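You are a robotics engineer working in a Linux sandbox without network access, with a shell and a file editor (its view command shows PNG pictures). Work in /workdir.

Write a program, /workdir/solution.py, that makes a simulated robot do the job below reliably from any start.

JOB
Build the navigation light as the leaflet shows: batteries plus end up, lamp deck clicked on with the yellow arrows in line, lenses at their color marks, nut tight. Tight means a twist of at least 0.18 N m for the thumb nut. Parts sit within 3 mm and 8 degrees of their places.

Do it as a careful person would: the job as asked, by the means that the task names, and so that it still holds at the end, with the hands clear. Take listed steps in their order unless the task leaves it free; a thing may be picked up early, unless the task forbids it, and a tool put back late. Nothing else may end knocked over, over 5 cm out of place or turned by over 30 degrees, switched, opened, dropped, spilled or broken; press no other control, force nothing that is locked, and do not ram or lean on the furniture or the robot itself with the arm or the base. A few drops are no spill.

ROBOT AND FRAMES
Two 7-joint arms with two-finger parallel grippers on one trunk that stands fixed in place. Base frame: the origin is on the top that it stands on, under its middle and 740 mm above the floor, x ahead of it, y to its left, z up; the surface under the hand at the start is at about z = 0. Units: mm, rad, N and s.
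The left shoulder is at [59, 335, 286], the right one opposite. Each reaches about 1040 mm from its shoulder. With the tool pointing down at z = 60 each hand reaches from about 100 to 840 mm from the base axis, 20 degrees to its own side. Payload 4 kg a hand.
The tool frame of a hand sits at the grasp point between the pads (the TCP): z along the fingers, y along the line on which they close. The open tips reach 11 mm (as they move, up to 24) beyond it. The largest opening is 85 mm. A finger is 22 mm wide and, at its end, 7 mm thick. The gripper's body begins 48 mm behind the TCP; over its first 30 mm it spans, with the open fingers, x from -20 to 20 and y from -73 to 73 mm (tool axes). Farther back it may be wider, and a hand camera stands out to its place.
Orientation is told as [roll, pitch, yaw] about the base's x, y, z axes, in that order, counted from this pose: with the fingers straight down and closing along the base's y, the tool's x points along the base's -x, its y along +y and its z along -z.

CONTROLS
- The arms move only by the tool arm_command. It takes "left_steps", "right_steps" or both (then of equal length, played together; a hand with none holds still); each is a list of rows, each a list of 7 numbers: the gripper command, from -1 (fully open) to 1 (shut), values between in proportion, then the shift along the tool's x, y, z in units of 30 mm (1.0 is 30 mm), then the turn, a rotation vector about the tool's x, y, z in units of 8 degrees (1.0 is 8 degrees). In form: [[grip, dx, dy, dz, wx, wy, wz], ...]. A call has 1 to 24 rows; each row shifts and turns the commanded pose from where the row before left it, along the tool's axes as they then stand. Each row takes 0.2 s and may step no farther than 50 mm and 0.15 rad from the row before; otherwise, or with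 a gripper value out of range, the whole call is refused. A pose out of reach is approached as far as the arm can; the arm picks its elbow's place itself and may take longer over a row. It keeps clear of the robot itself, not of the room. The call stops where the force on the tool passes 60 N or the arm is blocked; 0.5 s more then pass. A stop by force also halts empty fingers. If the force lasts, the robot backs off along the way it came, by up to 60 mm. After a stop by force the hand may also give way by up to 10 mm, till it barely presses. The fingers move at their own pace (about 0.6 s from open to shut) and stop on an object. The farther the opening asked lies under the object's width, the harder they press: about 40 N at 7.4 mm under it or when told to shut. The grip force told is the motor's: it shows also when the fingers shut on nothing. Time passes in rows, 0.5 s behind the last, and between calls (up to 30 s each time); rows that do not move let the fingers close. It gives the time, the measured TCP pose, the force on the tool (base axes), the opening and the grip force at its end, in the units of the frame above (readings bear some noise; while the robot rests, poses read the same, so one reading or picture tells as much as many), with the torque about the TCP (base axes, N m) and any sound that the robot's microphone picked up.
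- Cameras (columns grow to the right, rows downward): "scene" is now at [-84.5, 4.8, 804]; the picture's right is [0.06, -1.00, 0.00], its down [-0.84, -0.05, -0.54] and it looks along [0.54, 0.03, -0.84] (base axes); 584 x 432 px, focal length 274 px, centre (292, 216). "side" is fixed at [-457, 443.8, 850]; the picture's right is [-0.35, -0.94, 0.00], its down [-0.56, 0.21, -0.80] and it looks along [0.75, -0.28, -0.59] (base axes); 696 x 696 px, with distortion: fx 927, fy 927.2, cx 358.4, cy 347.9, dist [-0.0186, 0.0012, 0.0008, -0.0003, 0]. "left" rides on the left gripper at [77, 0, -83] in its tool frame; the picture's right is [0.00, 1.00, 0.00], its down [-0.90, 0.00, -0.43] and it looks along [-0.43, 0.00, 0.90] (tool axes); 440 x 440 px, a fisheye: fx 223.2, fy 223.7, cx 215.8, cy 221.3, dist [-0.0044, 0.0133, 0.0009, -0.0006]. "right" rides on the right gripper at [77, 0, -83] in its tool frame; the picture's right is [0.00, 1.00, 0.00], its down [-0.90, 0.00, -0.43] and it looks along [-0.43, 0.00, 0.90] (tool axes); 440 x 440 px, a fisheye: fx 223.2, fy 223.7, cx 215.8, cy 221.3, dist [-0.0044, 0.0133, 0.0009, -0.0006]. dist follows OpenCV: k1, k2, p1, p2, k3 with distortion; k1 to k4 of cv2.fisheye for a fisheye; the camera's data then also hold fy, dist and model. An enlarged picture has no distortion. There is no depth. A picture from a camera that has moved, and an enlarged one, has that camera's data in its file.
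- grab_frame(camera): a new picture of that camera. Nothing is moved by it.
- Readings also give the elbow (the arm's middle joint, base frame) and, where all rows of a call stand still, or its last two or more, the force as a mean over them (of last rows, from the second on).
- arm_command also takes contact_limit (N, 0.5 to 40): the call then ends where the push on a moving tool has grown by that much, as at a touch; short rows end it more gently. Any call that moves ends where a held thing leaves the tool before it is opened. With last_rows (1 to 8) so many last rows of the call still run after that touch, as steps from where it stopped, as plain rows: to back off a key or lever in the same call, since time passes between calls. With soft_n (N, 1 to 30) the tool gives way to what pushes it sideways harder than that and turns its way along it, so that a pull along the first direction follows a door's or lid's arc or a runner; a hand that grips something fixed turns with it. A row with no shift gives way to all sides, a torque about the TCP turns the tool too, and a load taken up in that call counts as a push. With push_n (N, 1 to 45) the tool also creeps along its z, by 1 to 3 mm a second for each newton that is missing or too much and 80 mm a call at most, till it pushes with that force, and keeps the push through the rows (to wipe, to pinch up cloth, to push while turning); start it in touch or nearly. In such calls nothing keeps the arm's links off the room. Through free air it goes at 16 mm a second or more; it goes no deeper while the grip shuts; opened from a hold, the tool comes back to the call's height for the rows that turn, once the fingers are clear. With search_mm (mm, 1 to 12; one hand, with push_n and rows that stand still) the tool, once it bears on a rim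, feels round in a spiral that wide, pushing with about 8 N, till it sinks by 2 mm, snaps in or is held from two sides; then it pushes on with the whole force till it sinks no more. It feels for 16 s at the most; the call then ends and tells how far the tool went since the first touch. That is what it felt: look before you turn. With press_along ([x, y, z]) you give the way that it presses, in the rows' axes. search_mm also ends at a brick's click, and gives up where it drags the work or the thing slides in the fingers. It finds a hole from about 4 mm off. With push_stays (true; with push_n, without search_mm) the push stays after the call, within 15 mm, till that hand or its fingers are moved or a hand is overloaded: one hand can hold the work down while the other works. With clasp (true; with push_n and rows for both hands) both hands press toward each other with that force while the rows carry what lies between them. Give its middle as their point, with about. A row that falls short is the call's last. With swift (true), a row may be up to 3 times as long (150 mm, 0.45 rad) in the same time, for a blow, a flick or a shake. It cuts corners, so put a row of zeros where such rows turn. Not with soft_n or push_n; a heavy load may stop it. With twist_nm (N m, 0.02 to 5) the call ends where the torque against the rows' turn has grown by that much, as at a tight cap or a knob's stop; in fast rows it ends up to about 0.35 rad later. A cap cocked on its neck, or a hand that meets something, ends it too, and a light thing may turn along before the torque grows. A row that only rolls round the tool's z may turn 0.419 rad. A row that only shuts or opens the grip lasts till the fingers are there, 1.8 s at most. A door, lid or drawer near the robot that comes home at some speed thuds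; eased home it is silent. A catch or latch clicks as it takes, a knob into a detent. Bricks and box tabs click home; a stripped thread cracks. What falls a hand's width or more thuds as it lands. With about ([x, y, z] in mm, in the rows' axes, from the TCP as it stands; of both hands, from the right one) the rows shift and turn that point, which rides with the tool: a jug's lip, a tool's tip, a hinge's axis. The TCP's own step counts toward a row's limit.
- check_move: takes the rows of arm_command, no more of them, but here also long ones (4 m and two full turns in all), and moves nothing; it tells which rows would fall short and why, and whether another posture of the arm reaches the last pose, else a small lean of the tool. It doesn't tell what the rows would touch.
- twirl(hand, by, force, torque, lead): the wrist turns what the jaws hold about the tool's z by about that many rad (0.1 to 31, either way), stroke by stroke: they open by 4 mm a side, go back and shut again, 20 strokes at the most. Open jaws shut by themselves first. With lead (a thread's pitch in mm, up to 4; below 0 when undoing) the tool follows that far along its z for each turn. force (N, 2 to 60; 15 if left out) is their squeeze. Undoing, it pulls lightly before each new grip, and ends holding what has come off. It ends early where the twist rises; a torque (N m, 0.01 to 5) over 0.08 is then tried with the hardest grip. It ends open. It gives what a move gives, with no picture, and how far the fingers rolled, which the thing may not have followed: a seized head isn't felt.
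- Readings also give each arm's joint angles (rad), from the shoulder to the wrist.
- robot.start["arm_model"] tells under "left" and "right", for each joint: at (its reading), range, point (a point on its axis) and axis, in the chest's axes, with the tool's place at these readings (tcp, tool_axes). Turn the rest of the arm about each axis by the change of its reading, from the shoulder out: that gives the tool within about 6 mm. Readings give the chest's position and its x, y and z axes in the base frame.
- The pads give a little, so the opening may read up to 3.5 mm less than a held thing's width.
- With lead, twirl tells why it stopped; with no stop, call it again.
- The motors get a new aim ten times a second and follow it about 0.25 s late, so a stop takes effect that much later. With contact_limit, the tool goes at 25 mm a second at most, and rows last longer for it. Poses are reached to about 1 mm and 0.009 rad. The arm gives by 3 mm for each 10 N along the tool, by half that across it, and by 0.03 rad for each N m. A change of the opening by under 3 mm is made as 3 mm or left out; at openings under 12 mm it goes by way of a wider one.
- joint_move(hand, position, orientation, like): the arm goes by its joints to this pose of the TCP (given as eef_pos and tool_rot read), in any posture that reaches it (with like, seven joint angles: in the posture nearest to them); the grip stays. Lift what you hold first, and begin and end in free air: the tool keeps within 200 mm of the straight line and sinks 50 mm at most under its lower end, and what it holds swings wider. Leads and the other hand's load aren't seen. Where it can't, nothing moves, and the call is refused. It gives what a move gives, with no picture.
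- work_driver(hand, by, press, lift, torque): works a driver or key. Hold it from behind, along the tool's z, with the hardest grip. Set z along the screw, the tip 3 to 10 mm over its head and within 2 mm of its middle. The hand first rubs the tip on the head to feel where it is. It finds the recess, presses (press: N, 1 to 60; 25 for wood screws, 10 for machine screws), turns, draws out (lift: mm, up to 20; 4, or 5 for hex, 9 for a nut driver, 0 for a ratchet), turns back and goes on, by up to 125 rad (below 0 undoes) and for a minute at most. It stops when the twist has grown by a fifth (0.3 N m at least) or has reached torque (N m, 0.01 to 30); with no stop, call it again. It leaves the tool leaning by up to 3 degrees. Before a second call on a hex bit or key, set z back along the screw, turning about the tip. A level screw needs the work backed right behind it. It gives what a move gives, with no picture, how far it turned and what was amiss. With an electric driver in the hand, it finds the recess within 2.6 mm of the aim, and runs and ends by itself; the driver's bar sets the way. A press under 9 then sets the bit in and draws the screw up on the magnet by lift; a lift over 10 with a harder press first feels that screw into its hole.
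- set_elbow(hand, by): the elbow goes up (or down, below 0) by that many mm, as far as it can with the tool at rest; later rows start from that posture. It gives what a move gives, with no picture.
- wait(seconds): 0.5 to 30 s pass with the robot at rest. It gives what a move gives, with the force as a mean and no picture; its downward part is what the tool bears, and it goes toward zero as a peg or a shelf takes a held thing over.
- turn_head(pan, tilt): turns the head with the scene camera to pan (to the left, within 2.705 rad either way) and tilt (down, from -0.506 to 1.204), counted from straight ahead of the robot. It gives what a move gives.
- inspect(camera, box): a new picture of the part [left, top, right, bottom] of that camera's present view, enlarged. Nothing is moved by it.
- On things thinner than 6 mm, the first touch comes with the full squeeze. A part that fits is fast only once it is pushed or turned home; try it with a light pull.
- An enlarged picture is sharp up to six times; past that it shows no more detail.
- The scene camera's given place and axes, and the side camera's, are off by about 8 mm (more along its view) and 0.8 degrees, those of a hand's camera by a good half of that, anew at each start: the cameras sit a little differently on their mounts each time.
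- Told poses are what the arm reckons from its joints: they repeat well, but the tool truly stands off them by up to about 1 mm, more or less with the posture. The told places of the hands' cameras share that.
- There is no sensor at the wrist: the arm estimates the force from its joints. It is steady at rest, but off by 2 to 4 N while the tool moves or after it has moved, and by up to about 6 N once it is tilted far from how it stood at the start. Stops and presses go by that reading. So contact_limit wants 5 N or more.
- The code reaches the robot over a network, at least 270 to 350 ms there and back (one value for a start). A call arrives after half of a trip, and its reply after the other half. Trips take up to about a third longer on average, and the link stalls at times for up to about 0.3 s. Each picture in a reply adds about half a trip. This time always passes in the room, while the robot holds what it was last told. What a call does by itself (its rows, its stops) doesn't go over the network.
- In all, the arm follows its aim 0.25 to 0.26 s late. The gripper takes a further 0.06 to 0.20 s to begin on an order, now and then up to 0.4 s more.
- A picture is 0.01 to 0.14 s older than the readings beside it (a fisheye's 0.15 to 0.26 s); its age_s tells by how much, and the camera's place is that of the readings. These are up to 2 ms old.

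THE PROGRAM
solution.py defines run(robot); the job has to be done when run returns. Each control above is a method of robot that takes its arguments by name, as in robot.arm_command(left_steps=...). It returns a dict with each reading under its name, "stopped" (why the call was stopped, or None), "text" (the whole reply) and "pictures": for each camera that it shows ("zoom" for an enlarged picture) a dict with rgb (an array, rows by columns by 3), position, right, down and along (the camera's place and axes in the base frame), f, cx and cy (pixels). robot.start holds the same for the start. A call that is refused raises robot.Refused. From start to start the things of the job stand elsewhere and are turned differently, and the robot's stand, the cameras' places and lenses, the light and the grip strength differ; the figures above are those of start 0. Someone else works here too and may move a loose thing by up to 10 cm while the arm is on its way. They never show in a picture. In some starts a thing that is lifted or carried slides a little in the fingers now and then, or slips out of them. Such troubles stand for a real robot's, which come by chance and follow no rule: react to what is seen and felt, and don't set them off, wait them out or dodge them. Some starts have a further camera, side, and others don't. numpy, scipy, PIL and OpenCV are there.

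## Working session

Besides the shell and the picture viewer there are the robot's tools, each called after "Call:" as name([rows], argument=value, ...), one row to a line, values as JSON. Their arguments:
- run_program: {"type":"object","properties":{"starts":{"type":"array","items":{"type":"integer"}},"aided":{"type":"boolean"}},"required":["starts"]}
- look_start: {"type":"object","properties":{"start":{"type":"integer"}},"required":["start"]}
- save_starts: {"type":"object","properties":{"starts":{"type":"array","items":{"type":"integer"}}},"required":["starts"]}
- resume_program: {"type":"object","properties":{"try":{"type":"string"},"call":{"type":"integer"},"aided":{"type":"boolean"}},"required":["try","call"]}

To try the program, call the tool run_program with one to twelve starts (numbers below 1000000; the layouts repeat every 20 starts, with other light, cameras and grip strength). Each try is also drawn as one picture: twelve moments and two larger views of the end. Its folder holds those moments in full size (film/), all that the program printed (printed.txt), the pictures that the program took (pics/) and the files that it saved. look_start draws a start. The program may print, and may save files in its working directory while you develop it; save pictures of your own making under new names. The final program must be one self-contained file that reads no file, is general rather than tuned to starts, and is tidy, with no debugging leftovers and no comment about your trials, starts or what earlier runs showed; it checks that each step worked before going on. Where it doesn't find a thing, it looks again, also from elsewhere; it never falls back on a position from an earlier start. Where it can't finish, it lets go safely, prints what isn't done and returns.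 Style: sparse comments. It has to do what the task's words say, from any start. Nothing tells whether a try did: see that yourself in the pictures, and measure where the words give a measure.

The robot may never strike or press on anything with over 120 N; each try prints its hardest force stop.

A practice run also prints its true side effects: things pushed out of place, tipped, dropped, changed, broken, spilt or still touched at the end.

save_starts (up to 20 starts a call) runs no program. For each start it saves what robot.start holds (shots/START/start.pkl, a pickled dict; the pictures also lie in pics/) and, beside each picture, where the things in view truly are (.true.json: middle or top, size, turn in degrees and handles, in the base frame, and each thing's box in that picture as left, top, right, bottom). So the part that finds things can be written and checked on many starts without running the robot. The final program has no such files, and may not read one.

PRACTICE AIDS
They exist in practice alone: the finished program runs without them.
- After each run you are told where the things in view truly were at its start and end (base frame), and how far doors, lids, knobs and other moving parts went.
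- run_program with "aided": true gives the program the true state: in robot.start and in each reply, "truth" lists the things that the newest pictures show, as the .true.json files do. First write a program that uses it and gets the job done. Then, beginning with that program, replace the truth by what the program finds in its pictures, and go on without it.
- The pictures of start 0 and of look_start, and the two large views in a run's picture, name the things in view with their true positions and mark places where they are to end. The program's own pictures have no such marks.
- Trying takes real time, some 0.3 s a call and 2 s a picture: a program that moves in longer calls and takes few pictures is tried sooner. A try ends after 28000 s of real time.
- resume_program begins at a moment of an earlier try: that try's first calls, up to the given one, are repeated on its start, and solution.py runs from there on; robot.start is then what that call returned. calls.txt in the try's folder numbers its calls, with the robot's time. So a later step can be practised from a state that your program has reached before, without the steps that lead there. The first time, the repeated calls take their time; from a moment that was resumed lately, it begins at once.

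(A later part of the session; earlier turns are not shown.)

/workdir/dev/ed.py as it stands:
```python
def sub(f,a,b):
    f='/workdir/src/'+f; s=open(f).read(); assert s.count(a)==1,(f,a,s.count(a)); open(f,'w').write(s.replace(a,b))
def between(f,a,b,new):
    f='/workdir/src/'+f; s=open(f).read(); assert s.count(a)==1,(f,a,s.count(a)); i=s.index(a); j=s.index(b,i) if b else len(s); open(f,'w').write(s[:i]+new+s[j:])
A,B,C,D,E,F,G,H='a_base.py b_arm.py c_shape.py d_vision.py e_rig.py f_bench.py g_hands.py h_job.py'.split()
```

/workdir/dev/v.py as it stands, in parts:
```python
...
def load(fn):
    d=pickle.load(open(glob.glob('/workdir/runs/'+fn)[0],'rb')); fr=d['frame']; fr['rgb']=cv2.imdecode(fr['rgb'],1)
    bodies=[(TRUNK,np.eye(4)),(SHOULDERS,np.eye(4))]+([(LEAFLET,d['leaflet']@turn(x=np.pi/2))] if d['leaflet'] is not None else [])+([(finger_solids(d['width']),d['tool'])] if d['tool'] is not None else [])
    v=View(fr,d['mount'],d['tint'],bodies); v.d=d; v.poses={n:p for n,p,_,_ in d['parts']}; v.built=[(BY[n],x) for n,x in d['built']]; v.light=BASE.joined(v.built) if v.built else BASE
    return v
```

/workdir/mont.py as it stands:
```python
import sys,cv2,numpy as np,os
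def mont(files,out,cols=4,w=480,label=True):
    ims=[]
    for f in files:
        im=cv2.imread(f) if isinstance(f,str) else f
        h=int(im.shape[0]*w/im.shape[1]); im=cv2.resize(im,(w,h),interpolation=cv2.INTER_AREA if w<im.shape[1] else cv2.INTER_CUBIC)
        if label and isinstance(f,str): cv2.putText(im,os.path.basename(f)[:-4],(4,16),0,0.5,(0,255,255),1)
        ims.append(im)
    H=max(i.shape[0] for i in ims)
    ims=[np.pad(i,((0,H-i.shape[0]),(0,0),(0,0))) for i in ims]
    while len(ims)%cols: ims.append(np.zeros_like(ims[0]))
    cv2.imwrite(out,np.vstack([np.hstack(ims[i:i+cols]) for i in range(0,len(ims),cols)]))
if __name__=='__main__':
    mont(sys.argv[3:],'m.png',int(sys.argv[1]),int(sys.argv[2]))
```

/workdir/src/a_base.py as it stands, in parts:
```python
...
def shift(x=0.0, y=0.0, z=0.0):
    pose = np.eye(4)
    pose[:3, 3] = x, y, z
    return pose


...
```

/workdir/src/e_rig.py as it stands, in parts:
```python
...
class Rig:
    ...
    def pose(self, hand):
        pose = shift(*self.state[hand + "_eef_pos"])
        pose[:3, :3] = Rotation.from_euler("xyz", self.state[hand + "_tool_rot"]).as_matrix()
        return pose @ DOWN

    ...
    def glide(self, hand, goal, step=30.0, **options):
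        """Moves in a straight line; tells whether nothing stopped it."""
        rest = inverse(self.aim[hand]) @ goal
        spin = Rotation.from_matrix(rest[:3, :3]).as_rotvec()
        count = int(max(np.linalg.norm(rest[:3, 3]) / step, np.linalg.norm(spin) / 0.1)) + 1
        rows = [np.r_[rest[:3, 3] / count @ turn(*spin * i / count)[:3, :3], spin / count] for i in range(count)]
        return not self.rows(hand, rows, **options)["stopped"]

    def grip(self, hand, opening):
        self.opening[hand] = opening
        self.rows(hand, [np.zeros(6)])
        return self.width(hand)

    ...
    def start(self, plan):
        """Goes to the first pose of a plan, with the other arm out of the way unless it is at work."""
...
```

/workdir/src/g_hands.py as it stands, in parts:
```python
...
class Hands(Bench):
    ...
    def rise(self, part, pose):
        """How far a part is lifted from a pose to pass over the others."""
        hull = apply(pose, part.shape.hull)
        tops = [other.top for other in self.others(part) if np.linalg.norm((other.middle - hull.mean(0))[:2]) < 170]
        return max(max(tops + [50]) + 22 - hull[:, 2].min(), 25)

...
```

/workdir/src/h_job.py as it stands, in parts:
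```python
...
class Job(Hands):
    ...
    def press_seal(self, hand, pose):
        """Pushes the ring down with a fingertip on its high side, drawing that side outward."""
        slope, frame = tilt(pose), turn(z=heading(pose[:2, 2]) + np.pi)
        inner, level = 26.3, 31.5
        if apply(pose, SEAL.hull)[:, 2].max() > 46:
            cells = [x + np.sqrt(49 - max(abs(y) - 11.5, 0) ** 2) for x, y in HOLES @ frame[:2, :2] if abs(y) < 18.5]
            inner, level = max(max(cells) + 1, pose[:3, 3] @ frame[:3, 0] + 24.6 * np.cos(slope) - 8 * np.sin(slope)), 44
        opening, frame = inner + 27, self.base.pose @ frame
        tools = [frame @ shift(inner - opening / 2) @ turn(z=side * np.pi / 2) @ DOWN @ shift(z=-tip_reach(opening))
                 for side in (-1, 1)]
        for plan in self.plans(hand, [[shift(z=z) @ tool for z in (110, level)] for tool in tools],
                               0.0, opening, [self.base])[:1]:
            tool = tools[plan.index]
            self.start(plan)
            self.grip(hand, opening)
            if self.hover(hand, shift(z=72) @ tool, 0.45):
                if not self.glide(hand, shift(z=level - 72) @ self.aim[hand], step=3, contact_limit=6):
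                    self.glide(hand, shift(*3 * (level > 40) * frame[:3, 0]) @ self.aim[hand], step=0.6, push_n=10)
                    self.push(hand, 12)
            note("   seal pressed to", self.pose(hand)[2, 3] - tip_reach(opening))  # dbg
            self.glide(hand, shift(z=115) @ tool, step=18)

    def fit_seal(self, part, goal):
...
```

Call:
run_program(starts=[152,153,154,155,156,157,158,159,160,161,163,165])

```text
start 152: the program ran to its end; ended at 869 s after 409 calls; force stops 0; side effects: none; picture: runs/049_start152/film.png
truly, at the start (base frame, mm): light base middle [275.0, -317.0, 22.0], turned -99.0 degrees; battery middle [359.0, 73.0, 25.0], turned 162.0 degrees; battery middle [412.0, 27.0, 25.0], turned -90.0 degrees; battery middle [473.0, 170.0, 25.0], turned 106.0 degrees; battery middle [450.0, -77.0, 25.0], turned 87.0 degrees; seal ring middle [594.0, 345.0, 4.0], turned 95.0 degrees; lamp ring middle [275.0, 59.0, 10.0], turned -19.0 degrees; lens segment middle [489.0, -68.0, 18.0], turned 150.0 degrees; lens segment middle [188.0, 113.0, 18.0], turned -67.0 degrees; lens segment middle [317.0, 276.0, 18.0], turned -179.0 degrees; lid middle [351.0, -42.0, 8.0], turned -154.0 degrees; lamp deck middle [311.0, -160.0, 32.0], turned 151.0 degrees; thumb nut middle [403.0, -271.0, 8.0], turned 174.0 degrees; cell block middle [420.0, 168.0, 9.0], turned -90.0 degrees; navigation light leaflet middle [631.0, -64.0, 133.0], turned -90.0 degrees
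truly, at the end (base frame, mm): light base middle [220.0, -58.0, 22.0], turned -115.0 degrees; battery middle [208.0, -63.0, 43.0], turned 103.0 degrees; battery middle [234.0, -53.0, 43.0], turned -149.0 degrees; battery middle [225.0, -71.0, 43.0], turned 77.0 degrees; battery middle [216.0, -46.0, 43.0], turned -3.0 degrees; seal ring middle [220.0, -58.0, 28.0], turned -29.0 degrees; lamp ring middle [220.0, -59.0, 90.0], turned -62.0 degrees; lens segment middle [238.0, -47.0, 92.0], turned 31.0 degrees; lens segment middle [223.0, -80.0, 92.0], turned -82.0 degrees; lens segment middle [202.0, -51.0, 92.0], turned 158.0 degrees; lid middle [220.0, -59.0, 116.0], turned -159.0 degrees; lamp deck middle [220.0, -58.0, 84.0], turned -114.0 degrees; thumb nut middle [220.0, -58.0, 131.0], turned 93.0 degrees

start 153: the program ran to its end; ended at 822 s after 384 calls; force stops 0; side effects: none; picture: runs/049_start153/film.png
truly, at the start (base frame, mm): light base middle [329.0, -84.0, 22.0], turned 178.0 degrees; battery middle [73.0, 100.0, 25.0], turned 40.0 degrees; battery middle [434.0, -52.0, 25.0], turned -48.0 degrees; battery middle [268.0, -193.0, 25.0], turned -151.0 degrees; battery middle [291.0, 5.0, 25.0], turned -80.0 degrees; seal ring middle [291.0, 112.0, 4.0], turned 72.0 degrees; lamp ring middle [364.0, -237.0, 10.0], turned 152.0 degrees; lens segment middle [239.0, -23.0, 18.0], turned 51.0 degrees; lens segment middle [206.0, 36.0, 18.0], turned 138.0 degrees; lens segment middle [180.0, 198.0, 18.0], turned -151.0 degrees; lid middle [295.0, -279.0, 8.0], turned 160.0 degrees; lamp deck middle [179.0, -175.0, 32.0], turned 107.0 degrees; thumb nut middle [433.0, -244.0, 8.0], turned -150.0 degrees; navigation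 light leaflet middle [599.0, 38.0, 133.0], turned -81.0 degrees; cell block middle [370.0, 118.0, 9.0], turned -90.0 degrees
truly, at the end (base frame, mm): light base middle [329.0, -83.0, 22.0], turned 179.0 degrees; battery middle [319.0, -93.0, 43.0], turned -116.0 degrees; battery middle [338.0, -93.0, 43.0], turned -34.0 degrees; battery middle [339.0, -73.0, 43.0], turned -127.0 degrees; battery middle [319.0, -73.0, 43.0], turned -26.0 degrees; seal ring middle [329.0, -84.0, 28.0], turned 22.0 degrees; lamp ring middle [329.0, -84.0, 90.0], turned -179.0 degrees; lens segment middle [346.0, -96.0, 92.0], turned -35.0 degrees; lens segment middle [311.0, -95.0, 92.0], turned -148.0 degrees; lens segment middle [329.0, -64.0, 92.0], turned 88.0 degrees; lid middle [329.0, -83.0, 116.0], turned -173.0 degrees; lamp deck middle [329.0, -83.0, 84.0], turned 179.0 degrees; thumb nut middle [329.0, -83.0, 131.0], turned 163.0 degrees

start 154: the program ran to its end; ended at 774 s after 336 calls; force stops 0; side effects: nl cell0 on the floor; nl cell1 on the floor; nl cell3 on the floor; picture: runs/049_start154/film.png
truly, at the start (base frame, mm): light base middle [216.0, 106.0, 22.0], turned 6.0 degrees; battery middle [419.0, 378.0, 25.0], turned 84.0 degrees; battery middle [165.0, 8.0, 25.0], turned -118.0 degrees; battery middle [296.0, 82.0, 25.0], turned -90.0 degrees; battery middle [190.0, 272.0, 25.0], turned 87.0 degrees; seal ring middle [128.0, 238.0, 4.0], turned -171.0 degrees; lamp ring middle [463.0, -104.0, 10.0], turned -176.0 degrees; lens segment middle [196.0, 498.0, 18.0], turned 161.0 degrees; lens segment middle [291.0, 385.0, 18.0], turned 136.0 degrees; lens segment middle [388.0, 175.0, 18.0], turned -23.0 degrees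; lid middle [47.0, -133.0, 8.0], turned 171.0 degrees; lamp deck middle [323.0, -44.0, 32.0], turned 102.0 degrees; thumb nut middle [206.0, -135.0, 8.0], turned 127.0 degrees; navigation light leaflet middle [551.0, 140.0, 133.0], turned -93.0 degrees; cell block middle [320.0, 268.0, 9.0], turned -90.0 degrees
truly, at the end (base frame, mm): light base middle [575.0, -204.0, 22.0], turned -93.0 degrees; battery middle [319.0, -308.0, -733.0], turned -91.0 degrees; battery middle [962.0, -727.0, -733.0], turned 44.0 degrees; battery middle [695.0, -449.0, 7.0], turned -18.0 degrees; battery middle [919.0, -1010.0, -733.0], turned -161.0 degrees; seal ring middle [574.0, -204.0, 28.0], turned 79.0 degrees; lamp ring middle [463.0, -104.0, 10.0], turned -176.0 degrees; lens segment middle [196.0, 498.0, 18.0], turned 161.0 degrees; lens segment middle [291.0, 385.0, 18.0], turned 136.0 degrees; lens segment middle [388.0, 175.0, 18.0], turned -23.0 degrees; lid middle [47.0, -133.0, 8.0], turned 171.0 degrees; lamp deck middle [323.0, -44.0, 32.0], turned 102.0 degrees; thumb nut middle [206.0, -135.0, 8.0], turned 127.0 degrees
Setback: the right arm was stopped on its way.
Setback: the base is nowhere to be seen.
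Setback: the base is nowhere to be seen.
Not built in: seal ring, lamp deck, lamp ring, white lens, green lens, red lens, lid, thumb nut. Why: the base is nowhere to be seen.

start 155: the program ran to its end; ended at 900 s after 434 calls; force stops 0; side effects: none; picture: runs/049_start155/film.png
truly, at the start (base frame, mm): light base middle [270.0, -2.0, 22.0], turned 90.0 degrees; battery middle [369.0, -134.0, 25.0], turned -72.0 degrees; battery middle [253.0, 297.0, 25.0], turned -70.0 degrees; battery middle [197.0, 92.0, 25.0], turned -159.0 degrees; battery middle [235.0, 75.0, 25.0], turned 92.0 degrees; seal ring middle [291.0, -174.0, 4.0], turned -179.0 degrees; lamp ring middle [398.0, 23.0, 10.0], turned 37.0 degrees; lens segment middle [404.0, -26.0, 18.0], turned 53.0 degrees; lens segment middle [83.0, 195.0, 18.0], turned 16.0 degrees; lens segment middle [406.0, 131.0, 18.0], turned -36.0 degrees; lid middle [129.0, -21.0, 8.0], turned 20.0 degrees; lamp deck middle [132.0, -196.0, 32.0], turned -147.0 degrees; thumb nut middle [305.0, -272.0, 8.0], turned 33.0 degrees; navigation light leaflet middle [562.0, -107.0, 133.0], turned -94.0 degrees; cell block middle [320.0, 168.0, 9.0], turned -90.0 degrees
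truly, at the end (base frame, mm): light base middle [278.0, -3.0, 22.0], turned 66.0 degrees; battery middle [273.0, 11.0, 43.0], turned 0.0 degrees; battery middle [283.0, -15.0, 43.0], turned -59.0 degrees; battery middle [291.0, 3.0, 43.0], turned 162.0 degrees; battery middle [265.0, -7.0, 43.0], turned -6.0 degrees; seal ring middle [278.0, -2.0, 28.0], turned 161.0 degrees; lamp ring middle [278.0, -3.0, 90.0], turned -6.0 degrees; lens segment middle [260.0, -14.0, 92.0], turned -147.0 degrees; lens segment middle [274.0, 18.0, 92.0], turned 101.0 degrees; lens segment middle [295.0, -11.0, 92.0], turned -23.0 degrees; lid middle [277.0, -3.0, 116.0], turned 17.0 degrees; lamp deck middle [278.0, -3.0, 84.0], turned 66.0 degrees; thumb nut middle [278.0, -3.0, 132.0], turned 36.0 degrees
Setback: the fingers missed the lid.

start 156: the program ran to its end; ended at 1114 s after 515 calls; force stops 0; side effects: none; picture: runs/049_start156/film.png
truly, at the start (base frame, mm): light base middle [364.0, -65.0, 22.0], turned -174.0 degrees; battery middle [369.0, 118.0, 25.0], turned -160.0 degrees; battery middle [103.0, -104.0, 25.0], turned 13.0 degrees; battery middle [168.0, 217.0, 25.0], turned 69.0 degrees; battery middle [399.0, 164.0, 25.0], turned 154.0 degrees; seal ring middle [195.0, 83.0, 4.0], turned -21.0 degrees; lamp ring middle [250.0, -366.0, 10.0], turned 83.0 degrees; lens segment middle [386.0, 295.0, 18.0], turned 131.0 degrees; lens segment middle [236.0, 166.0, 18.0], turned 155.0 degrees; lens segment middle [335.0, 357.0, 18.0], turned 126.0 degrees; lid middle [94.0, -211.0, 8.0], turned -170.0 degrees; lamp deck middle [226.0, -102.0, 32.0], turned 177.0 degrees; thumb nut middle [295.0, -209.0, 8.0], turned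 -19.0 degrees; cell block middle [320.0, 168.0, 9.0], turned -90.0 degrees; navigation light leaflet middle [565.0, 23.0, 133.0], turned -95.0 degrees
truly, at the end (base frame, mm): light base middle [365.0, -66.0, 22.0], turned -176.0 degrees; battery middle [355.0, -76.0, 43.0], turned 167.0 degrees; battery middle [354.0, -57.0, 43.0], turned 72.0 degrees; battery middle [374.0, -56.0, 43.0], turned 78.0 degrees; battery middle [376.0, -75.0, 43.0], turned 130.0 degrees; seal ring middle [365.0, -66.0, 28.0], turned -63.0 degrees; lamp ring middle [364.0, -66.0, 90.0], turned 56.0 degrees; lens segment middle [383.0, -77.0, 92.0], turned -30.0 degrees; lens segment middle [348.0, -79.0, 92.0], turned -143.0 degrees; lens segment middle [363.0, -47.0, 92.0], turned 94.0 degrees; lid middle [364.0, -66.0, 116.0], turned -159.0 degrees; lamp deck middle [365.0, -66.0, 84.0], turned -176.0 degrees; thumb nut middle [365.0, -66.0, 131.0], turned -74.0 degrees
Setback: the battery slipped out of the hand.
Setback: the red lens does not go into its seat.

start 157: the program ran to its end; ended at 874 s after 397 calls; force stops 0; side effects: none; picture: runs/049_start157/film.png
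truly, at the start (base frame, mm): light base middle [315.0, -29.0, 22.0], turned 92.0 degrees; battery middle [415.0, -16.0, 25.0], turned 23.0 degrees; battery middle [397.0, -99.0, 25.0], turned -17.0 degrees; battery middle [193.0, -10.0, 25.0], turned 77.0 degrees; battery middle [341.0, 236.0, 25.0], turned -60.0 degrees; seal ring middle [231.0, 84.0, 4.0], turned -12.0 degrees; lamp ring middle [358.0, -168.0, 10.0], turned 40.0 degrees; lens segment middle [420.0, 189.0, 18.0], turned 179.0 degrees; lens segment middle [345.0, 309.0, 18.0], turned -147.0 degrees; lens segment middle [252.0, 197.0, 18.0], turned -147.0 degrees; lid middle [205.0, -321.0, 8.0], turned 70.0 degrees; lamp deck middle [116.0, -51.0, 32.0], turned -1.0 degrees; thumb nut middle [375.0, -214.0, 8.0], turned -149.0 degrees; cell block middle [370.0, 118.0, 9.0], turned -90.0 degrees; navigation light leaflet middle [593.0, -3.0, 133.0], turned -86.0 degrees
truly, at the end (base frame, mm): light base middle [316.0, -29.0, 22.0], turned 94.0 degrees; battery middle [308.0, -40.0, 43.0], turned 10.0 degrees; battery middle [326.0, -19.0, 43.0], turned -9.0 degrees; battery middle [327.0, -39.0, 43.0], turned -25.0 degrees; battery middle [307.0, -20.0, 43.0], turned -122.0 degrees; seal ring middle [316.0, -29.0, 28.0], turned -21.0 degrees; lamp ring middle [317.0, -29.0, 90.0], turned 66.0 degrees; lens segment middle [306.0, -47.0, 92.0], turned -120.0 degrees; lens segment middle [304.0, -12.0, 92.0], turned 127.0 degrees; lens segment middle [336.0, -28.0, 92.0], turned 1.0 degrees; lid middle [317.0, -29.0, 116.0], turned 132.0 degrees; lamp deck middle [316.0, -29.0, 84.0], turned 94.0 degrees; thumb nut middle [316.0, -29.0, 131.0], turned 146.0 degrees

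start 158: the program ran to its end; ended at 1142 s after 492 calls; force stops 0; side effects: none; picture: runs/049_start158/film.png
truly, at the start (base frame, mm): light base middle [259.0, -53.0, 22.0], turned -76.0 degrees; battery middle [383.0, 290.0, 25.0], turned 0.0 degrees; battery middle [368.0, 14.0, 25.0], turned 113.0 degrees; battery middle [434.0, 22.0, 25.0], turned 134.0 degrees; battery middle [208.0, 366.0, 25.0], turned 57.0 degrees; seal ring middle [292.0, 303.0, 4.0], turned 108.0 degrees; lamp ring middle [245.0, -245.0, 10.0], turned 67.0 degrees; lens segment middle [291.0, 74.0, 18.0], turned -25.0 degrees; lens segment middle [422.0, 401.0, 18.0], turned -135.0 degrees; lens segment middle [271.0, 200.0, 18.0], turned 106.0 degrees; lid middle [381.0, -229.0, 8.0], turned -173.0 degrees; lamp deck middle [61.0, -124.0, 32.0], turned -160.0 degrees; thumb nut middle [275.0, -355.0, 8.0], turned 130.0 degrees; navigation light leaflet middle [593.0, 87.0, 133.0], turned -97.0 degrees; cell block middle [370.0, 168.0, 9.0], turned -90.0 degrees
truly, at the end (base frame, mm): light base middle [263.0, -59.0, 22.0], turned -80.0 degrees; battery middle [270.0, -48.0, 43.0], turned -77.0 degrees; battery middle [251.0, -51.0, 43.0], turned 118.0 degrees; battery middle [274.0, -67.0, 43.0], turned -156.0 degrees; battery middle [255.0, -70.0, 43.0], turned 31.0 degrees; seal ring middle [262.0, -60.0, 28.0], turned 37.0 degrees; lamp ring middle [262.0, -59.0, 90.0], turned 104.0 degrees; lens segment middle [270.0, -39.0, 92.0], turned 69.0 degrees; lens segment middle [277.0, -74.0, 92.0], turned -45.0 degrees; lens segment middle [243.0, -64.0, 92.0], turned -167.0 degrees; lid middle [262.0, -59.0, 116.0], turned 142.0 degrees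; lamp deck middle [262.0, -59.0, 84.0], turned -77.0 degrees; thumb nut middle [262.0, -59.0, 131.0], turned 55.0 degrees
Setback: the battery slipped out of the hand.
Setback: the battery slipped out of the hand.

start 159: the program ran to its end; ended at 906 s after 442 calls; force stops 0; side effects: none; picture: runs/049_start159/film.png
truly, at the start (base frame, mm): light base middle [340.0, -67.0, 22.0], turned -103.0 degrees; battery middle [341.0, 286.0, 25.0], turned -42.0 degrees; battery middle [368.0, 245.0, 25.0], turned -168.0 degrees; battery middle [120.0, 37.0, 25.0], turned 122.0 degrees; battery middle [435.0, 69.0, 25.0], turned -18.0 degrees; seal ring middle [198.0, -108.0, 4.0], turned -2.0 degrees; lamp ring middle [453.0, -6.0, 10.0], turned 40.0 degrees; lens segment middle [456.0, -151.0, 18.0], turned 81.0 degrees; lens segment middle [169.0, 16.0, 18.0], turned 152.0 degrees; lens segment middle [281.0, 66.0, 18.0], turned -20.0 degrees; lid middle [337.0, -348.0, 8.0], turned 8.0 degrees; lamp deck middle [283.0, -218.0, 32.0], turned -158.0 degrees; thumb nut middle [376.0, -163.0, 8.0], turned -65.0 degrees; cell block middle [370.0, 118.0, 9.0], turned -90.0 degrees; navigation light leaflet middle [613.0, -32.0, 133.0], turned -88.0 degrees
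truly, at the end (base frame, mm): light base middle [343.0, -63.0, 22.0], turned -109.0 degrees; battery middle [355.0, -57.0, 43.0], turned -3.0 degrees; battery middle [331.0, -69.0, 43.0], turned 134.0 degrees; battery middle [350.0, -75.0, 43.0], turned 86.0 degrees; battery middle [338.0, -50.0, 43.0], turned -45.0 degrees; seal ring middle [343.0, -62.0, 28.0], turned -3.0 degrees; lamp ring middle [343.0, -62.0, 90.0], turned 30.0 degrees; lens segment middle [360.0, -50.0, 92.0], turned 37.0 degrees; lens segment middle [349.0, -83.0, 92.0], turned -76.0 degrees; lens segment middle [325.0, -57.0, 92.0], turned 162.0 degrees; lid middle [344.0, -63.0, 116.0], turned 69.0 degrees; lamp deck middle [343.0, -63.0, 84.0], turned -108.0 degrees; thumb nut middle [343.0, -63.0, 132.0], turned -74.0 degrees
Setback: the fingers missed the seal ring.

start 160: the program ran to its end; ended at 1150 s after 539 calls; force stops 0; side effects: none; picture: runs/049_start160/film.png
truly, at the start (base frame, mm): light base middle [557.0, 161.0, 22.0], turned 114.0 degrees; battery middle [396.0, 3.0, 25.0], turned -11.0 degrees; battery middle [756.0, -29.0, 25.0], turned 156.0 degrees; battery middle [524.0, 8.0, 25.0], turned 29.0 degrees; battery middle [686.0, 19.0, 25.0], turned 74.0 degrees; seal ring middle [701.0, 159.0, 4.0], turned -117.0 degrees; lamp ring middle [362.0, 139.0, 10.0], turned 105.0 degrees; lens segment middle [755.0, -111.0, 18.0], turned -101.0 degrees; lens segment middle [554.0, -134.0, 18.0], turned -154.0 degrees; lens segment middle [627.0, -164.0, 18.0], turned -112.0 degrees; lid middle [466.0, -116.0, 8.0], turned 13.0 degrees; lamp deck middle [223.0, 103.0, 32.0], turned 115.0 degrees; thumb nut middle [235.0, -69.0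, 8.0], turned 94.0 degrees; navigation light leaflet middle [479.0, -318.0, 133.0], turned 178.0 degrees; cell block middle [618.0, -70.0, 9.0], turned -180.0 degrees
truly, at the end (base frame, mm): light base middle [559.0, 160.0, 22.0], turned 111.0 degrees; battery middle [571.0, 155.0, 43.0], turned -15.0 degrees; battery middle [554.0, 148.0, 43.0], turned -138.0 degrees; battery middle [565.0, 173.0, 43.0], turned 131.0 degrees; battery middle [547.0, 166.0, 43.0], turned 70.0 degrees; seal ring middle [559.0, 161.0, 28.0], turned -123.0 degrees; lamp ring middle [559.0, 160.0, 90.0], turned 74.0 degrees; lens segment middle [555.0, 140.0, 92.0], turned -103.0 degrees; lens segment middle [541.0, 172.0, 92.0], turned 145.0 degrees; lens segment middle [576.0, 167.0, 92.0], turned 22.0 degrees; lid middle [558.0, 160.0, 116.0], turned 56.0 degrees; lamp deck middle [559.0, 160.0, 84.0], turned 112.0 degrees; thumb nut middle [559.0, 160.0, 132.0], turned 163.0 degrees
Setback: the battery slipped out of the hand.
Setback: the battery has shifted in the fingers.

start 161: the program ran to its end; ended at 990 s after 462 calls; force stops 0; side effects: none; picture: runs/049_start161/film.png
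truly, at the start (base frame, mm): light base middle [123.0, 55.0, 22.0], turned 2.0 degrees; battery middle [280.0, 10.0, 25.0], turned -66.0 degrees; battery middle [171.0, 257.0, 25.0], turned 42.0 degrees; battery middle [430.0, 40.0, 25.0], turned 90.0 degrees; battery middle [231.0, 430.0, 25.0], turned -85.0 degrees; seal ring middle [306.0, -70.0, 4.0], turned -85.0 degrees; lamp ring middle [433.0, 81.0, 10.0], turned 122.0 degrees; lens segment middle [317.0, 80.0, 18.0], turned -129.0 degrees; lens segment middle [245.0, 178.0, 18.0], turned 68.0 degrees; lens segment middle [334.0, 388.0, 18.0], turned -56.0 degrees; lid middle [71.0, -221.0, 8.0], turned 92.0 degrees; lamp deck middle [168.0, -109.0, 32.0], turned 136.0 degrees; thumb nut middle [317.0, -144.0, 8.0], turned 42.0 degrees; navigation light leaflet middle [580.0, 107.0, 133.0], turned -92.0 degrees; cell block middle [320.0, 218.0, 9.0], turned -90.0 degrees
truly, at the end (base frame, mm): light base middle [422.0, -227.0, 22.0], turned 10.0 degrees; battery middle [414.0, -238.0, 43.0], turned -152.0 degrees; battery middle [410.0, -219.0, 43.0], turned 167.0 degrees; battery middle [429.0, -215.0, 43.0], turned 85.0 degrees; battery middle [433.0, -235.0, 43.0], turned -80.0 degrees; seal ring middle [422.0, -227.0, 28.0], turned -166.0 degrees; lamp ring middle [422.0, -228.0, 90.0], turned 103.0 degrees; lens segment middle [402.0, -219.0, 92.0], turned 157.0 degrees; lens segment middle [437.0, -213.0, 92.0], turned 43.0 degrees; lens segment middle [426.0, -247.0, 92.0], turned -79.0 degrees; lid middle [422.0, -228.0, 115.0], turned 71.0 degrees; lamp deck middle [421.0, -227.0, 84.0], turned 11.0 degrees; thumb nut middle [421.0, -227.0, 131.0], turned -37.0 degrees

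start 163: the program ran to its end; ended at 916 s after 416 calls; force stops 0; side effects: none; picture: runs/049_start163/film.png
truly, at the start (base frame, mm): light base middle [147.0, 126.0, 22.0], turned 9.0 degrees; battery middle [235.0, 95.0, 25.0], turned -178.0 degrees; battery middle [257.0, 195.0, 25.0], turned 89.0 degrees; battery middle [226.0, 261.0, 25.0], turned 170.0 degrees; battery middle [233.0, 145.0, 25.0], turned -115.0 degrees; seal ring middle [198.0, 399.0, 4.0], turned -7.0 degrees; lamp ring middle [59.0, -144.0, 10.0], turned -42.0 degrees; lens segment middle [356.0, 47.0, 18.0], turned -166.0 degrees; lens segment middle [307.0, 2.0, 18.0], turned -159.0 degrees; lens segment middle [480.0, 304.0, 18.0], turned -46.0 degrees; lid middle [267.0, -257.0, 8.0], turned 149.0 degrees; lamp deck middle [169.0, -98.0, 32.0], turned 5.0 degrees; thumb nut middle [353.0, -110.0, 8.0], turned 14.0 degrees; navigation light leaflet middle [567.0, 7.0, 133.0], turned -89.0 degrees; cell block middle [320.0, 218.0, 9.0], turned -90.0 degrees
truly, at the end (base frame, mm): light base middle [155.0, 122.0, 22.0], turned -28.0 degrees; battery middle [142.0, 118.0, 43.0], turned 158.0 degrees; battery middle [160.0, 108.0, 43.0], turned -3.0 degrees; battery middle [152.0, 134.0, 43.0], turned 96.0 degrees; battery middle [168.0, 126.0, 43.0], turned 162.0 degrees; seal ring middle [156.0, 121.0, 28.0], turned 29.0 degrees; lamp ring middle [156.0, 121.0, 90.0], turned -78.0 degrees; lens segment middle [145.0, 140.0, 92.0], turned 117.0 degrees; lens segment middle [177.0, 123.0, 92.0], turned 5.0 degrees; lens segment middle [146.0, 105.0, 92.0], turned -119.0 degrees; lid middle [155.0, 121.0, 116.0], turned 69.0 degrees; lamp deck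 middle [155.0, 122.0, 84.0], turned -28.0 degrees; thumb nut middle [155.0, 122.0, 131.0], turned -101.0 degrees

start 165: the program ran to its end; ended at 1023 s after 453 calls; force stops 0; side effects: none; picture: runs/049_start165/film.png
truly, at the start (base frame, mm): light base middle [211.0, -100.0, 22.0], turned 93.0 degrees; battery middle [205.0, 169.0, 25.0], turned 127.0 degrees; battery middle [276.0, 223.0, 25.0], turned -7.0 degrees; battery middle [118.0, 120.0, 25.0], turned -132.0 degrees; battery middle [330.0, -3.0, 25.0], turned -17.0 degrees; seal ring middle [54.0, -154.0, 4.0], turned 176.0 degrees; lamp ring middle [312.0, -381.0, 10.0], turned 69.0 degrees; lens segment middle [110.0, 50.0, 18.0], turned -61.0 degrees; lens segment middle [307.0, -159.0, 18.0], turned 64.0 degrees; lens segment middle [193.0, 2.0, 18.0], turned 85.0 degrees; lid middle [203.0, -370.0, 8.0], turned 157.0 degrees; lamp deck middle [182.0, -206.0, 32.0], turned 164.0 degrees; thumb nut middle [225.0, -491.0, 8.0], turned -144.0 degrees; navigation light leaflet middle [470.0, -178.0, 133.0], turned -88.0 degrees; cell block middle [270.0, 68.0, 9.0], turned -90.0 degrees
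truly, at the end (base frame, mm): light base middle [209.0, -94.0, 22.0], turned 94.0 degrees; battery middle [219.0, -84.0, 43.0], turned -124.0 degrees; battery middle [200.0, -104.0, 43.0], turned -138.0 degrees; battery middle [220.0, -103.0, 43.0], turned -134.0 degrees; battery middle [199.0, -85.0, 43.0], turned -18.0 degrees; seal ring middle [209.0, -94.0, 28.0], turned -177.0 degrees; lamp ring middle [209.0, -93.0, 90.0], turned 134.0 degrees; lens segment middle [199.0, -112.0, 92.0], turned -122.0 degrees; lens segment middle [197.0, -76.0, 92.0], turned 127.0 degrees; lens segment middle [229.0, -93.0, 92.0], turned 1.0 degrees; lid middle [209.0, -93.0, 116.0], turned -141.0 degrees; lamp deck middle [209.0, -94.0, 84.0], turned 94.0 degrees; thumb nut middle [209.0, -94.0, 131.0], turned 23.0 degrees
```

```bash
cd /workdir; awk '{printf "%s:%s:%s ", $1,$2,substr($4,1,5)}' runs/049_start154/calls.txt | fold -w 4000 | tr ' ' '\n' | sed -n '150,232p' | tr '\n' ' '; echo; ls runs/049_start154/pics | grep png | sed -n '40,90p' | tr '\n' ' '; ls runs/049_start154/film
```

```text
150:308.2:arm_c 151:310.6:arm_c 152:312.2:arm_c 153:314.0:arm_c 154:315.8:arm_c 155:316.2:inspe 156:316.8:inspe 157:321.0:joint 158:324.1:joint 159:327.1:joint 160:328.6:arm_c 161:328.9:inspe 162:330.5:arm_c 163:332.8:arm_c 164:334.2:arm_c 165:336.0:arm_c 166:337.7:joint 167:338.0:inspe 168:339.4:inspe 169:341.2:arm_c 170:342.2:arm_c 171:343.4:arm_c 172:344.6:arm_c 173:346.1:arm_c 174:346.4:inspe 175:347.9:inspe 176:354.3:joint 177:355.8:arm_c 178:357.0:arm_c 179:358.2:arm_c 180:359.2:arm_c 181:360.4:arm_c 182:361.3:arm_c 183:362.5:arm_c 184:366.1:arm_c 185:367.4:arm_c 186:369.0:arm_c 187:370.8:arm_c 188:371.1:inspe 189:372.5:inspe 190:375.4:joint 191:376.6:arm_c 192:377.8:arm_c 193:379.0:arm_c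 194:381.6:arm_c 195:383.9:arm_c 196:385.4:arm_c 197:387.2:arm_c 198:387.5:inspe 199:388.5:inspe 200:395.3:joint 201:395.6:inspe 202:403.6:joint 203:403.9:inspe 204:406.9:joint 205:410.4:joint 206:410.7:inspe 207:420.9:joint 208:421.2:inspe 209:425.6:joint 210:426.9:turn_ 211:427.1:grab_ 212:427.6:inspe 213:428.2:inspe 214:429.4:inspe 215:429.9:inspe 216:430.4:inspe 217:431.1:inspe 218:432.4:inspe 219:433.7:inspe 220:434.4:inspe 221:435.7:inspe 222:436.9:inspe 223:437.6:inspe 224:438.1:inspe 225:439.1:inspe 226:440.6:inspe 227:458.9:inspe 228:464.0:joint 229:464.3:inspe 230:467.9:joint 231:468.2:inspe 232:471.1:joint 
067_zoom.png 068_zoom.png 069_zoom.png 070_zoom.png 071_zoom.png 073_zoom.png 074_zoom.png 075_zoom.png 076_zoom.png 077_zoom.png 078_zoom.png 079_zoom.png 080_zoom.png 083_zoom.png 084_zoom.png 088_zoom.png 095_zoom.png 096_zoom.png 108_zoom.png 109_zoom.png 112_zoom.png 119_zoom.png 120_zoom.png 130_zoom.png 131_zoom.png 137_zoom.png 144_zoom.png 145_zoom.png 157_zoom.png 158_zoom.png 163_zoom.png 170_zoom.png 171_zoom.png 180_zoom.png 182_zoom.png 187_zoom.png 194_zoom.png 195_zoom.png 201_zoom.png 202_zoom.png 216_zoom.png 217_zoom.png 227_zoom.png 228_zoom.png 231_zoom.png 233_zoom.png 236_zoom.png 239_zoom.png 242_scene.png 243_zoom.png 244_zoom.png 00_0s.png
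01_22s.png
02_80s.png
03_118s.png
04_167s.png
05_210s.png
06_266s.png
07_334s.png
08_421s.png
09_544s.png
10_643s.png
11_774s.png
```

View /workdir/runs/049_start154/film.png

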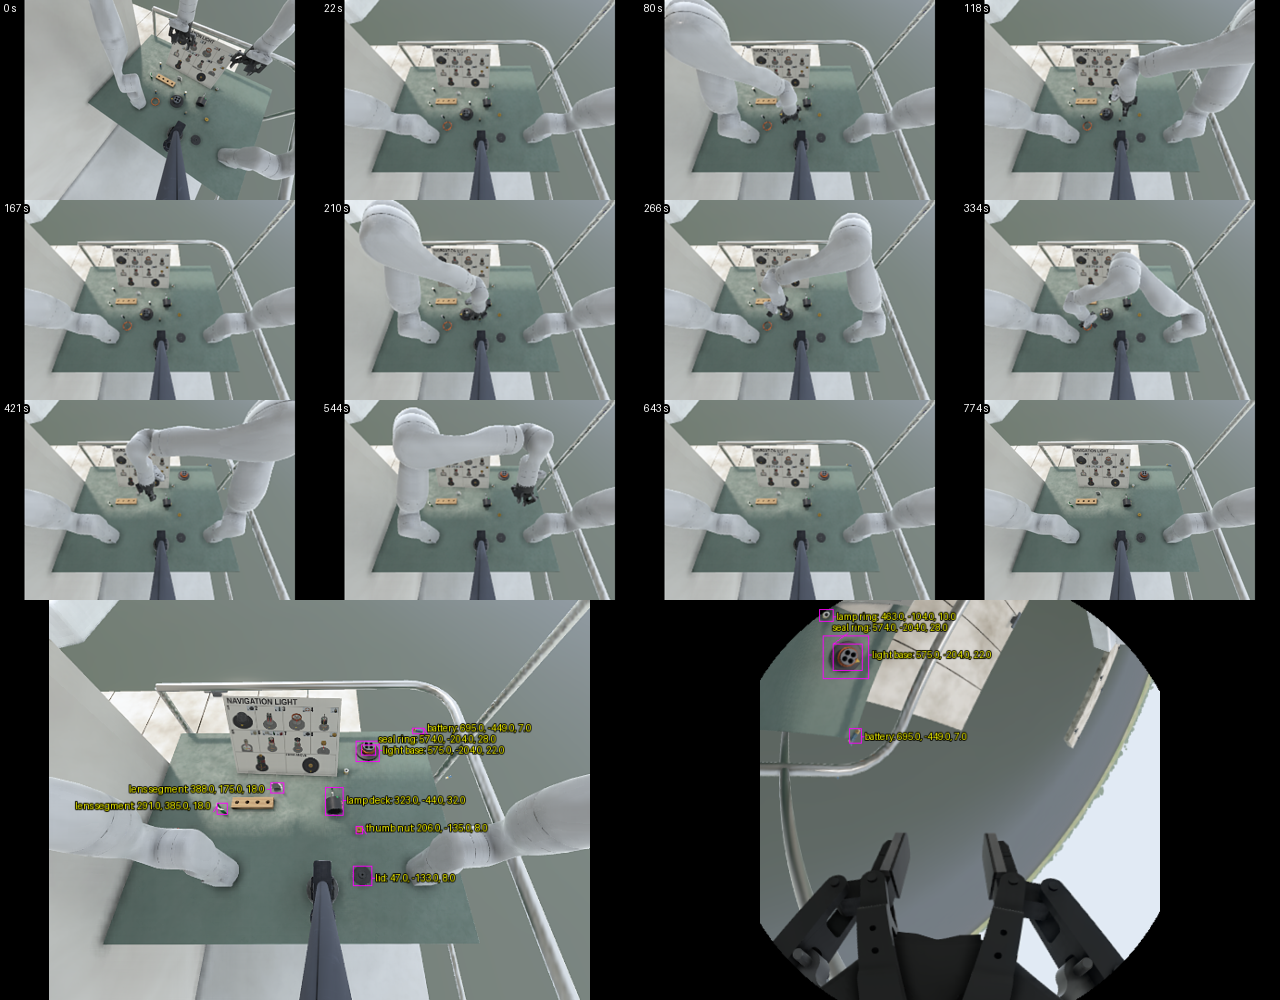

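```bash
cd /workdir; P=runs/049_start154/pics; ls $P | grep json | sed -n '72,88p' | tr '\n' ' '; for n in 180 182 187 194 195 201 202 216 217 227 228 231; do python - <<X
import json; d=json.load(open('$P/${n}_zoom.json')); print($n,{k:v for k,v in d.items() if k in('position','along','age_s','clock','time','camera')})
X
done; python mont.py 4 1280 $P/187_zoom.png $P/194_zoom.png $P/201_zoom.png $P/202_zoom.png $P/216_zoom.png $P/217_zoom.png $P/227_zoom.png $P/228_zoom.png
```

```text
171_zoom.json 180_zoom.json 182_zoom.json 187_zoom.json 194_zoom.json 195_zoom.json 201_zoom.json 202_zoom.json 216_zoom.json 217_zoom.json 227_zoom.json 228_zoom.json 231_zoom.json 233_zoom.json 236_zoom.json 239_zoom.json 242_scene.json 180 {'position': [292.8, 46.7, 222.3], 'along': [-0.3359, 0.2647, -0.9039], 'age_s': 0.221}
182 {'position': [292.8, 46.6, 222.3], 'along': [-0.3357, 0.2646, -0.9041], 'age_s': 0.237}
187 {'position': [99.7, 158.5, 195.3], 'along': [0.2779, 0.3283, -0.9028], 'age_s': 0.17}
194 {'position': [232.9, 86.3, 200.4], 'along': [0.3034, 0.3052, -0.9026], 'age_s': 0.178}
195 {'position': [232.9, 86.2, 200.4], 'along': [0.3034, 0.3056, -0.9025], 'age_s': 0.179}
201 {'position': [183.8, 39.8, 225.2], 'along': [0.2772, 0.2686, -0.9226], 'age_s': 0.187}
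202 {'position': [183.8, 39.8, 225.2], 'along': [0.2773, 0.2687, -0.9225], 'age_s': 0.162}
216 {'position': [162.4, 161.2, 212.3], 'along': [0.2951, -0.3189, -0.9007], 'age_s': 0.192}
217 {'position': [162.4, 161.2, 212.4], 'along': [0.2952, -0.3187, -0.9007], 'age_s': 0.18}
227 {'position': [189.1, 176.6, 214.3], 'along': [0.1191, -0.4152, -0.9019], 'age_s': 0.18}
228 {'position': [189.1, 176.6, 214.1], 'along': [0.119, -0.4153, -0.9019], 'age_s': 0.162}
231 {'position': [107.3, 43.2, 333.6], 'along': [0.375, 0.2149, -0.9018], 'age_s': 0.18}
```

View /workdir/m.png

```text
read_image /workdir/m.png failed: ret.returncode=1, ret.stderr=b'convert: the picture is 5120x2560 pixels; each side may be at most 4096\n'
```

```bash
cd /workdir; P=runs/049_start154/pics; python mont.py 4 320 $P/187_zoom.png $P/194_zoom.png $P/201_zoom.png $P/202_zoom.png $P/216_zoom.png $P/217_zoom.png $P/227_zoom.png $P/228_zoom.png
```

```text
(no output)
```

View /workdir/m.png

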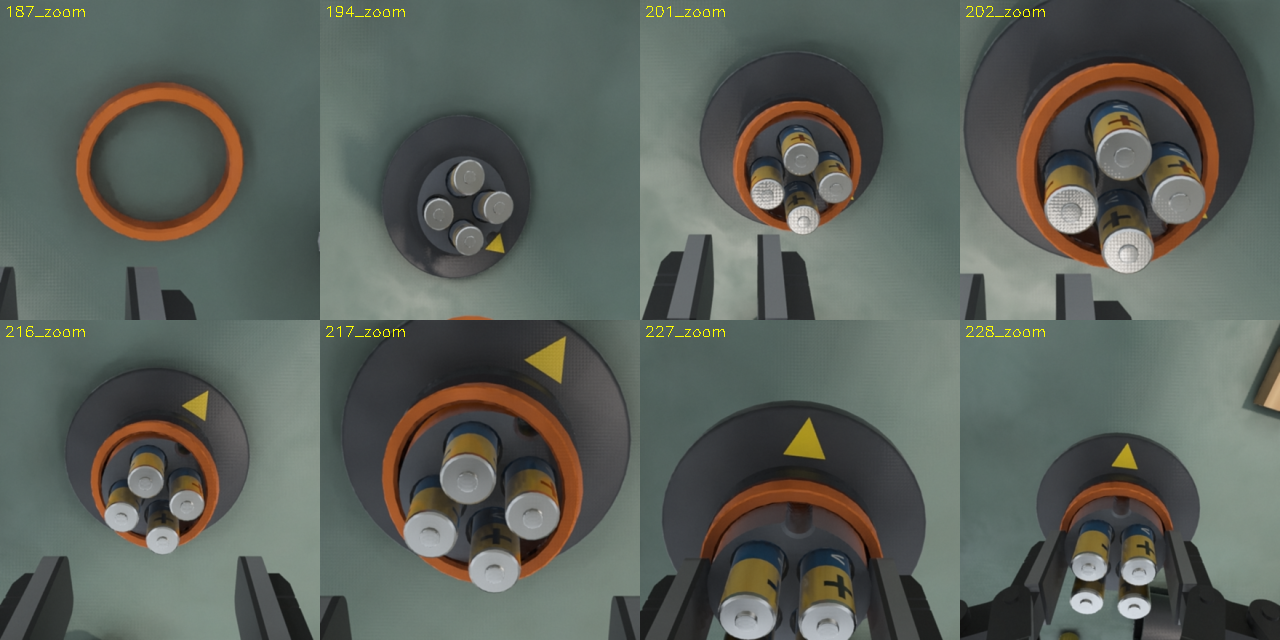

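```bash
cd /workdir; cat > solution.py <<'X'
def run(robot):
    print({k: v for k, v in robot.start.items() if k in ("clock", "right_grip_width", "right_grip_force", "right_eef_pos")}, robot.start.get("text", "")[:60])
    for w in (53.3, 63.3, 53.3):
        r = robot.arm_command(right_steps=[[1 - w / 42.5, 0, 0, 0, 0, 0, 0]])
        print(w, r["right_grip_width"], r["right_grip_force"], [l for l in r["text"].splitlines() if "open" in l or "grip" in l.split(":")[-1]])
X
grep -h -B14 "seal pressed" runs/04[2-8]*/log.txt | grep -E "seal pressed|joint|#[0-9]+ .*arm_c . +p" | grep -o "joint\|w[0-9.]*/[0-9.]*\|pressed to [0-9.]\{4\}" | tr '\n' ' ' | sed 's/pressed to \([0-9.]*\)/->\1\n/g' | sed 's/.*joint//' | awk '{print $1,$2,$NF}' | sort | tail -70 | tr '\n' ';'
```

```text
   ;w13.9/0.0 w48.8/0.1 ->43.8;w13.9/0.0 w49.9/0.0 ->44.4;w13.9/0.0 w49.9/0.1 ->42.2;w13.9/0.0 w49.9/0.1 ->43.1;w13.9/0.1 w49.9/0.1 ->38.1;w13.9/0.1 w49.9/0.1 ->44.4;w13.9/0.1 w49.9/0.1 ->44.4;w13.9/0.1 w49.9/0.2 ->44.0;w14.0/0.0 w48.8/0.1 ->42.6;w14.0/0.0 w48.9/0.0 ->49.2;w14.0/0.0 w49.9/0.1 ->31.5;w14.0/0.0 w49.9/0.1 ->44.3;w14.0/0.0 w50.1/0.1 ->42.8;w14.0/0.0 w50.1/0.1 ->43.4;w14.0/0.0 w54.0/0.1 ->38.9;w14.0/0.1 w50.0/0.0 ->43.5;w14.0/0.1 w50.0/0.2 ->44.6;w14.0/0.1 w50.1/0.0 ->36.5;w14.0/0.1 w50.1/0.0 ->43.7;w14.1/0.0 w49.9/0.0 ->31.5;w14.1/0.0 w53.9/0.0 ->31.9;w14.1/0.1 w48.8/0.1 ->35.0;w14.1/0.1 w48.9/0.1 ->37.2;w14.1/0.1 w54.0/0.0 ->32.4;w48.8/0.1 w48.8/0.0 ->42.5;w48.9/0.1 w48.9/0.0 ->43.8;w48.9/0.1 w48.9/0.0 ->44.1;w49.6/0.1 w49.6/0.0 ->44.3;w49.9/0.1 w53.9/0.0 ->31.8;w50.0/0.1 w50.0/0.2 ->43.1;w50.0/0.1 w54.0/0.0 ->31.7;w50.1/0.0 w54.0/0.0 ->31.9;w52.9/0.2 w52.9/0.1 ->31.8;w54.0/0.1 w48.9/0.1 ->49.5;
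```

Call:
resume_program(try="049_start154", call=191)

```text
start 154: the program ran to its end; ended at 380 s after 3 calls; force stops 0; side effects: none; picture: runs/050_start154/film.png
truly, at the start (base frame, mm): light base middle [216.0, 106.0, 22.0], turned 6.0 degrees; battery middle [419.0, 378.0, 25.0], turned 84.0 degrees; battery middle [165.0, 8.0, 25.0], turned -118.0 degrees; battery middle [296.0, 82.0, 25.0], turned -90.0 degrees; battery middle [190.0, 272.0, 25.0], turned 87.0 degrees; seal ring middle [128.0, 238.0, 4.0], turned -171.0 degrees; lamp ring middle [463.0, -104.0, 10.0], turned -176.0 degrees; lens segment middle [196.0, 498.0, 18.0], turned 161.0 degrees; lens segment middle [291.0, 385.0, 18.0], turned 136.0 degrees; lens segment middle [388.0, 175.0, 18.0], turned -23.0 degrees; lid middle [47.0, -133.0, 8.0], turned 171.0 degrees; lamp deck middle [323.0, -44.0, 32.0], turned 102.0 degrees; thumb nut middle [206.0, -135.0, 8.0], turned 127.0 degrees; navigation light leaflet middle [551.0, 140.0, 133.0], turned -93.0 degrees; cell block middle [320.0, 268.0, 9.0], turned -90.0 degrees
truly, at the end (base frame, mm): light base middle [213.0, 105.0, 22.0], turned 9.0 degrees; battery middle [224.0, 97.0, 43.0], turned -51.0 degrees; battery middle [220.0, 117.0, 43.0], turned -103.0 degrees; battery middle [204.0, 94.0, 43.0], turned -135.0 degrees; battery middle [201.0, 113.0, 43.0], turned -149.0 degrees; seal ring middle [211.0, 105.0, 41.0], turned -172.0 degrees; lamp ring middle [463.0, -104.0, 10.0], turned -176.0 degrees; lens segment middle [196.0, 498.0, 18.0], turned 161.0 degrees; lens segment middle [291.0, 385.0, 18.0], turned 136.0 degrees; lens segment middle [388.0, 175.0, 18.0], turned -23.0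 degrees; lid middle [47.0, -133.0, 8.0], turned 171.0 degrees; lamp deck middle [323.0, -44.0, 32.0], turned 102.0 degrees; thumb nut middle [206.0, -135.0, 8.0], turned 127.0 degrees; cell block middle [320.0, 268.0, 9.0], turned -90.0 degrees; navigation light leaflet middle [551.0, 140.0, 133.0], turned -93.0 degrees
{'clock': 376.6, 'right_eef_pos': [210.3, 103.7, 131.5], 'right_grip_width': 49.1, 'right_grip_force': 0.0} clock: 376.6
left_eef_pos: [510.2, 328.5, 643.7]
left_tool_r
53.3 53.2 0.0 []
63.3 63.2 0.0 []
53.3 53.2 0.1 []
```

```bash
cd /workdir; cat > solution.py <<'X'
def run(robot):
    s = robot.start
    w = s["right_grip_width"]
    print({k: s[k] for k in ("right_grip_width", "right_grip_force", "right_eef_pos", "right_ft_force")})
    for w, rows in ((49.1, [-3]), (59.1, [0]), (59.1, [-18] * 5)):
        r = robot.arm_command(right_steps=[[1 - w / 42.5, 0, 0, z / 30, 0, 0, 0] for z in rows])
        print(w, r["right_grip_width"], r["right_grip_force"], r["right_eef_pos"], r["right_ft_force"], [l for l in r["text"].splitlines() if "heard" in l])
X
cd dev; python - <<'X'
from ed import *
sub(H,'''            self.glide(hand, shift(z=115) @ tool, step=18)
''','''            self.glide(hand, shift(z=3) @ self.pose(hand))
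            self.grip(hand, opening + 10)
            self.glide(hand, shift(z=115) @ tool, step=18)
''')
sub(H,'''        """Pushes the ring down with a fingertip on its high side, drawing that side outward."""
''','''        """Pushes the ring down with a fingertip on its high side, drawing that side outward.

        The fingers may wedge on the battery holder, so they open before they rise.
        """
''')
X
```

```text
(no output)
```

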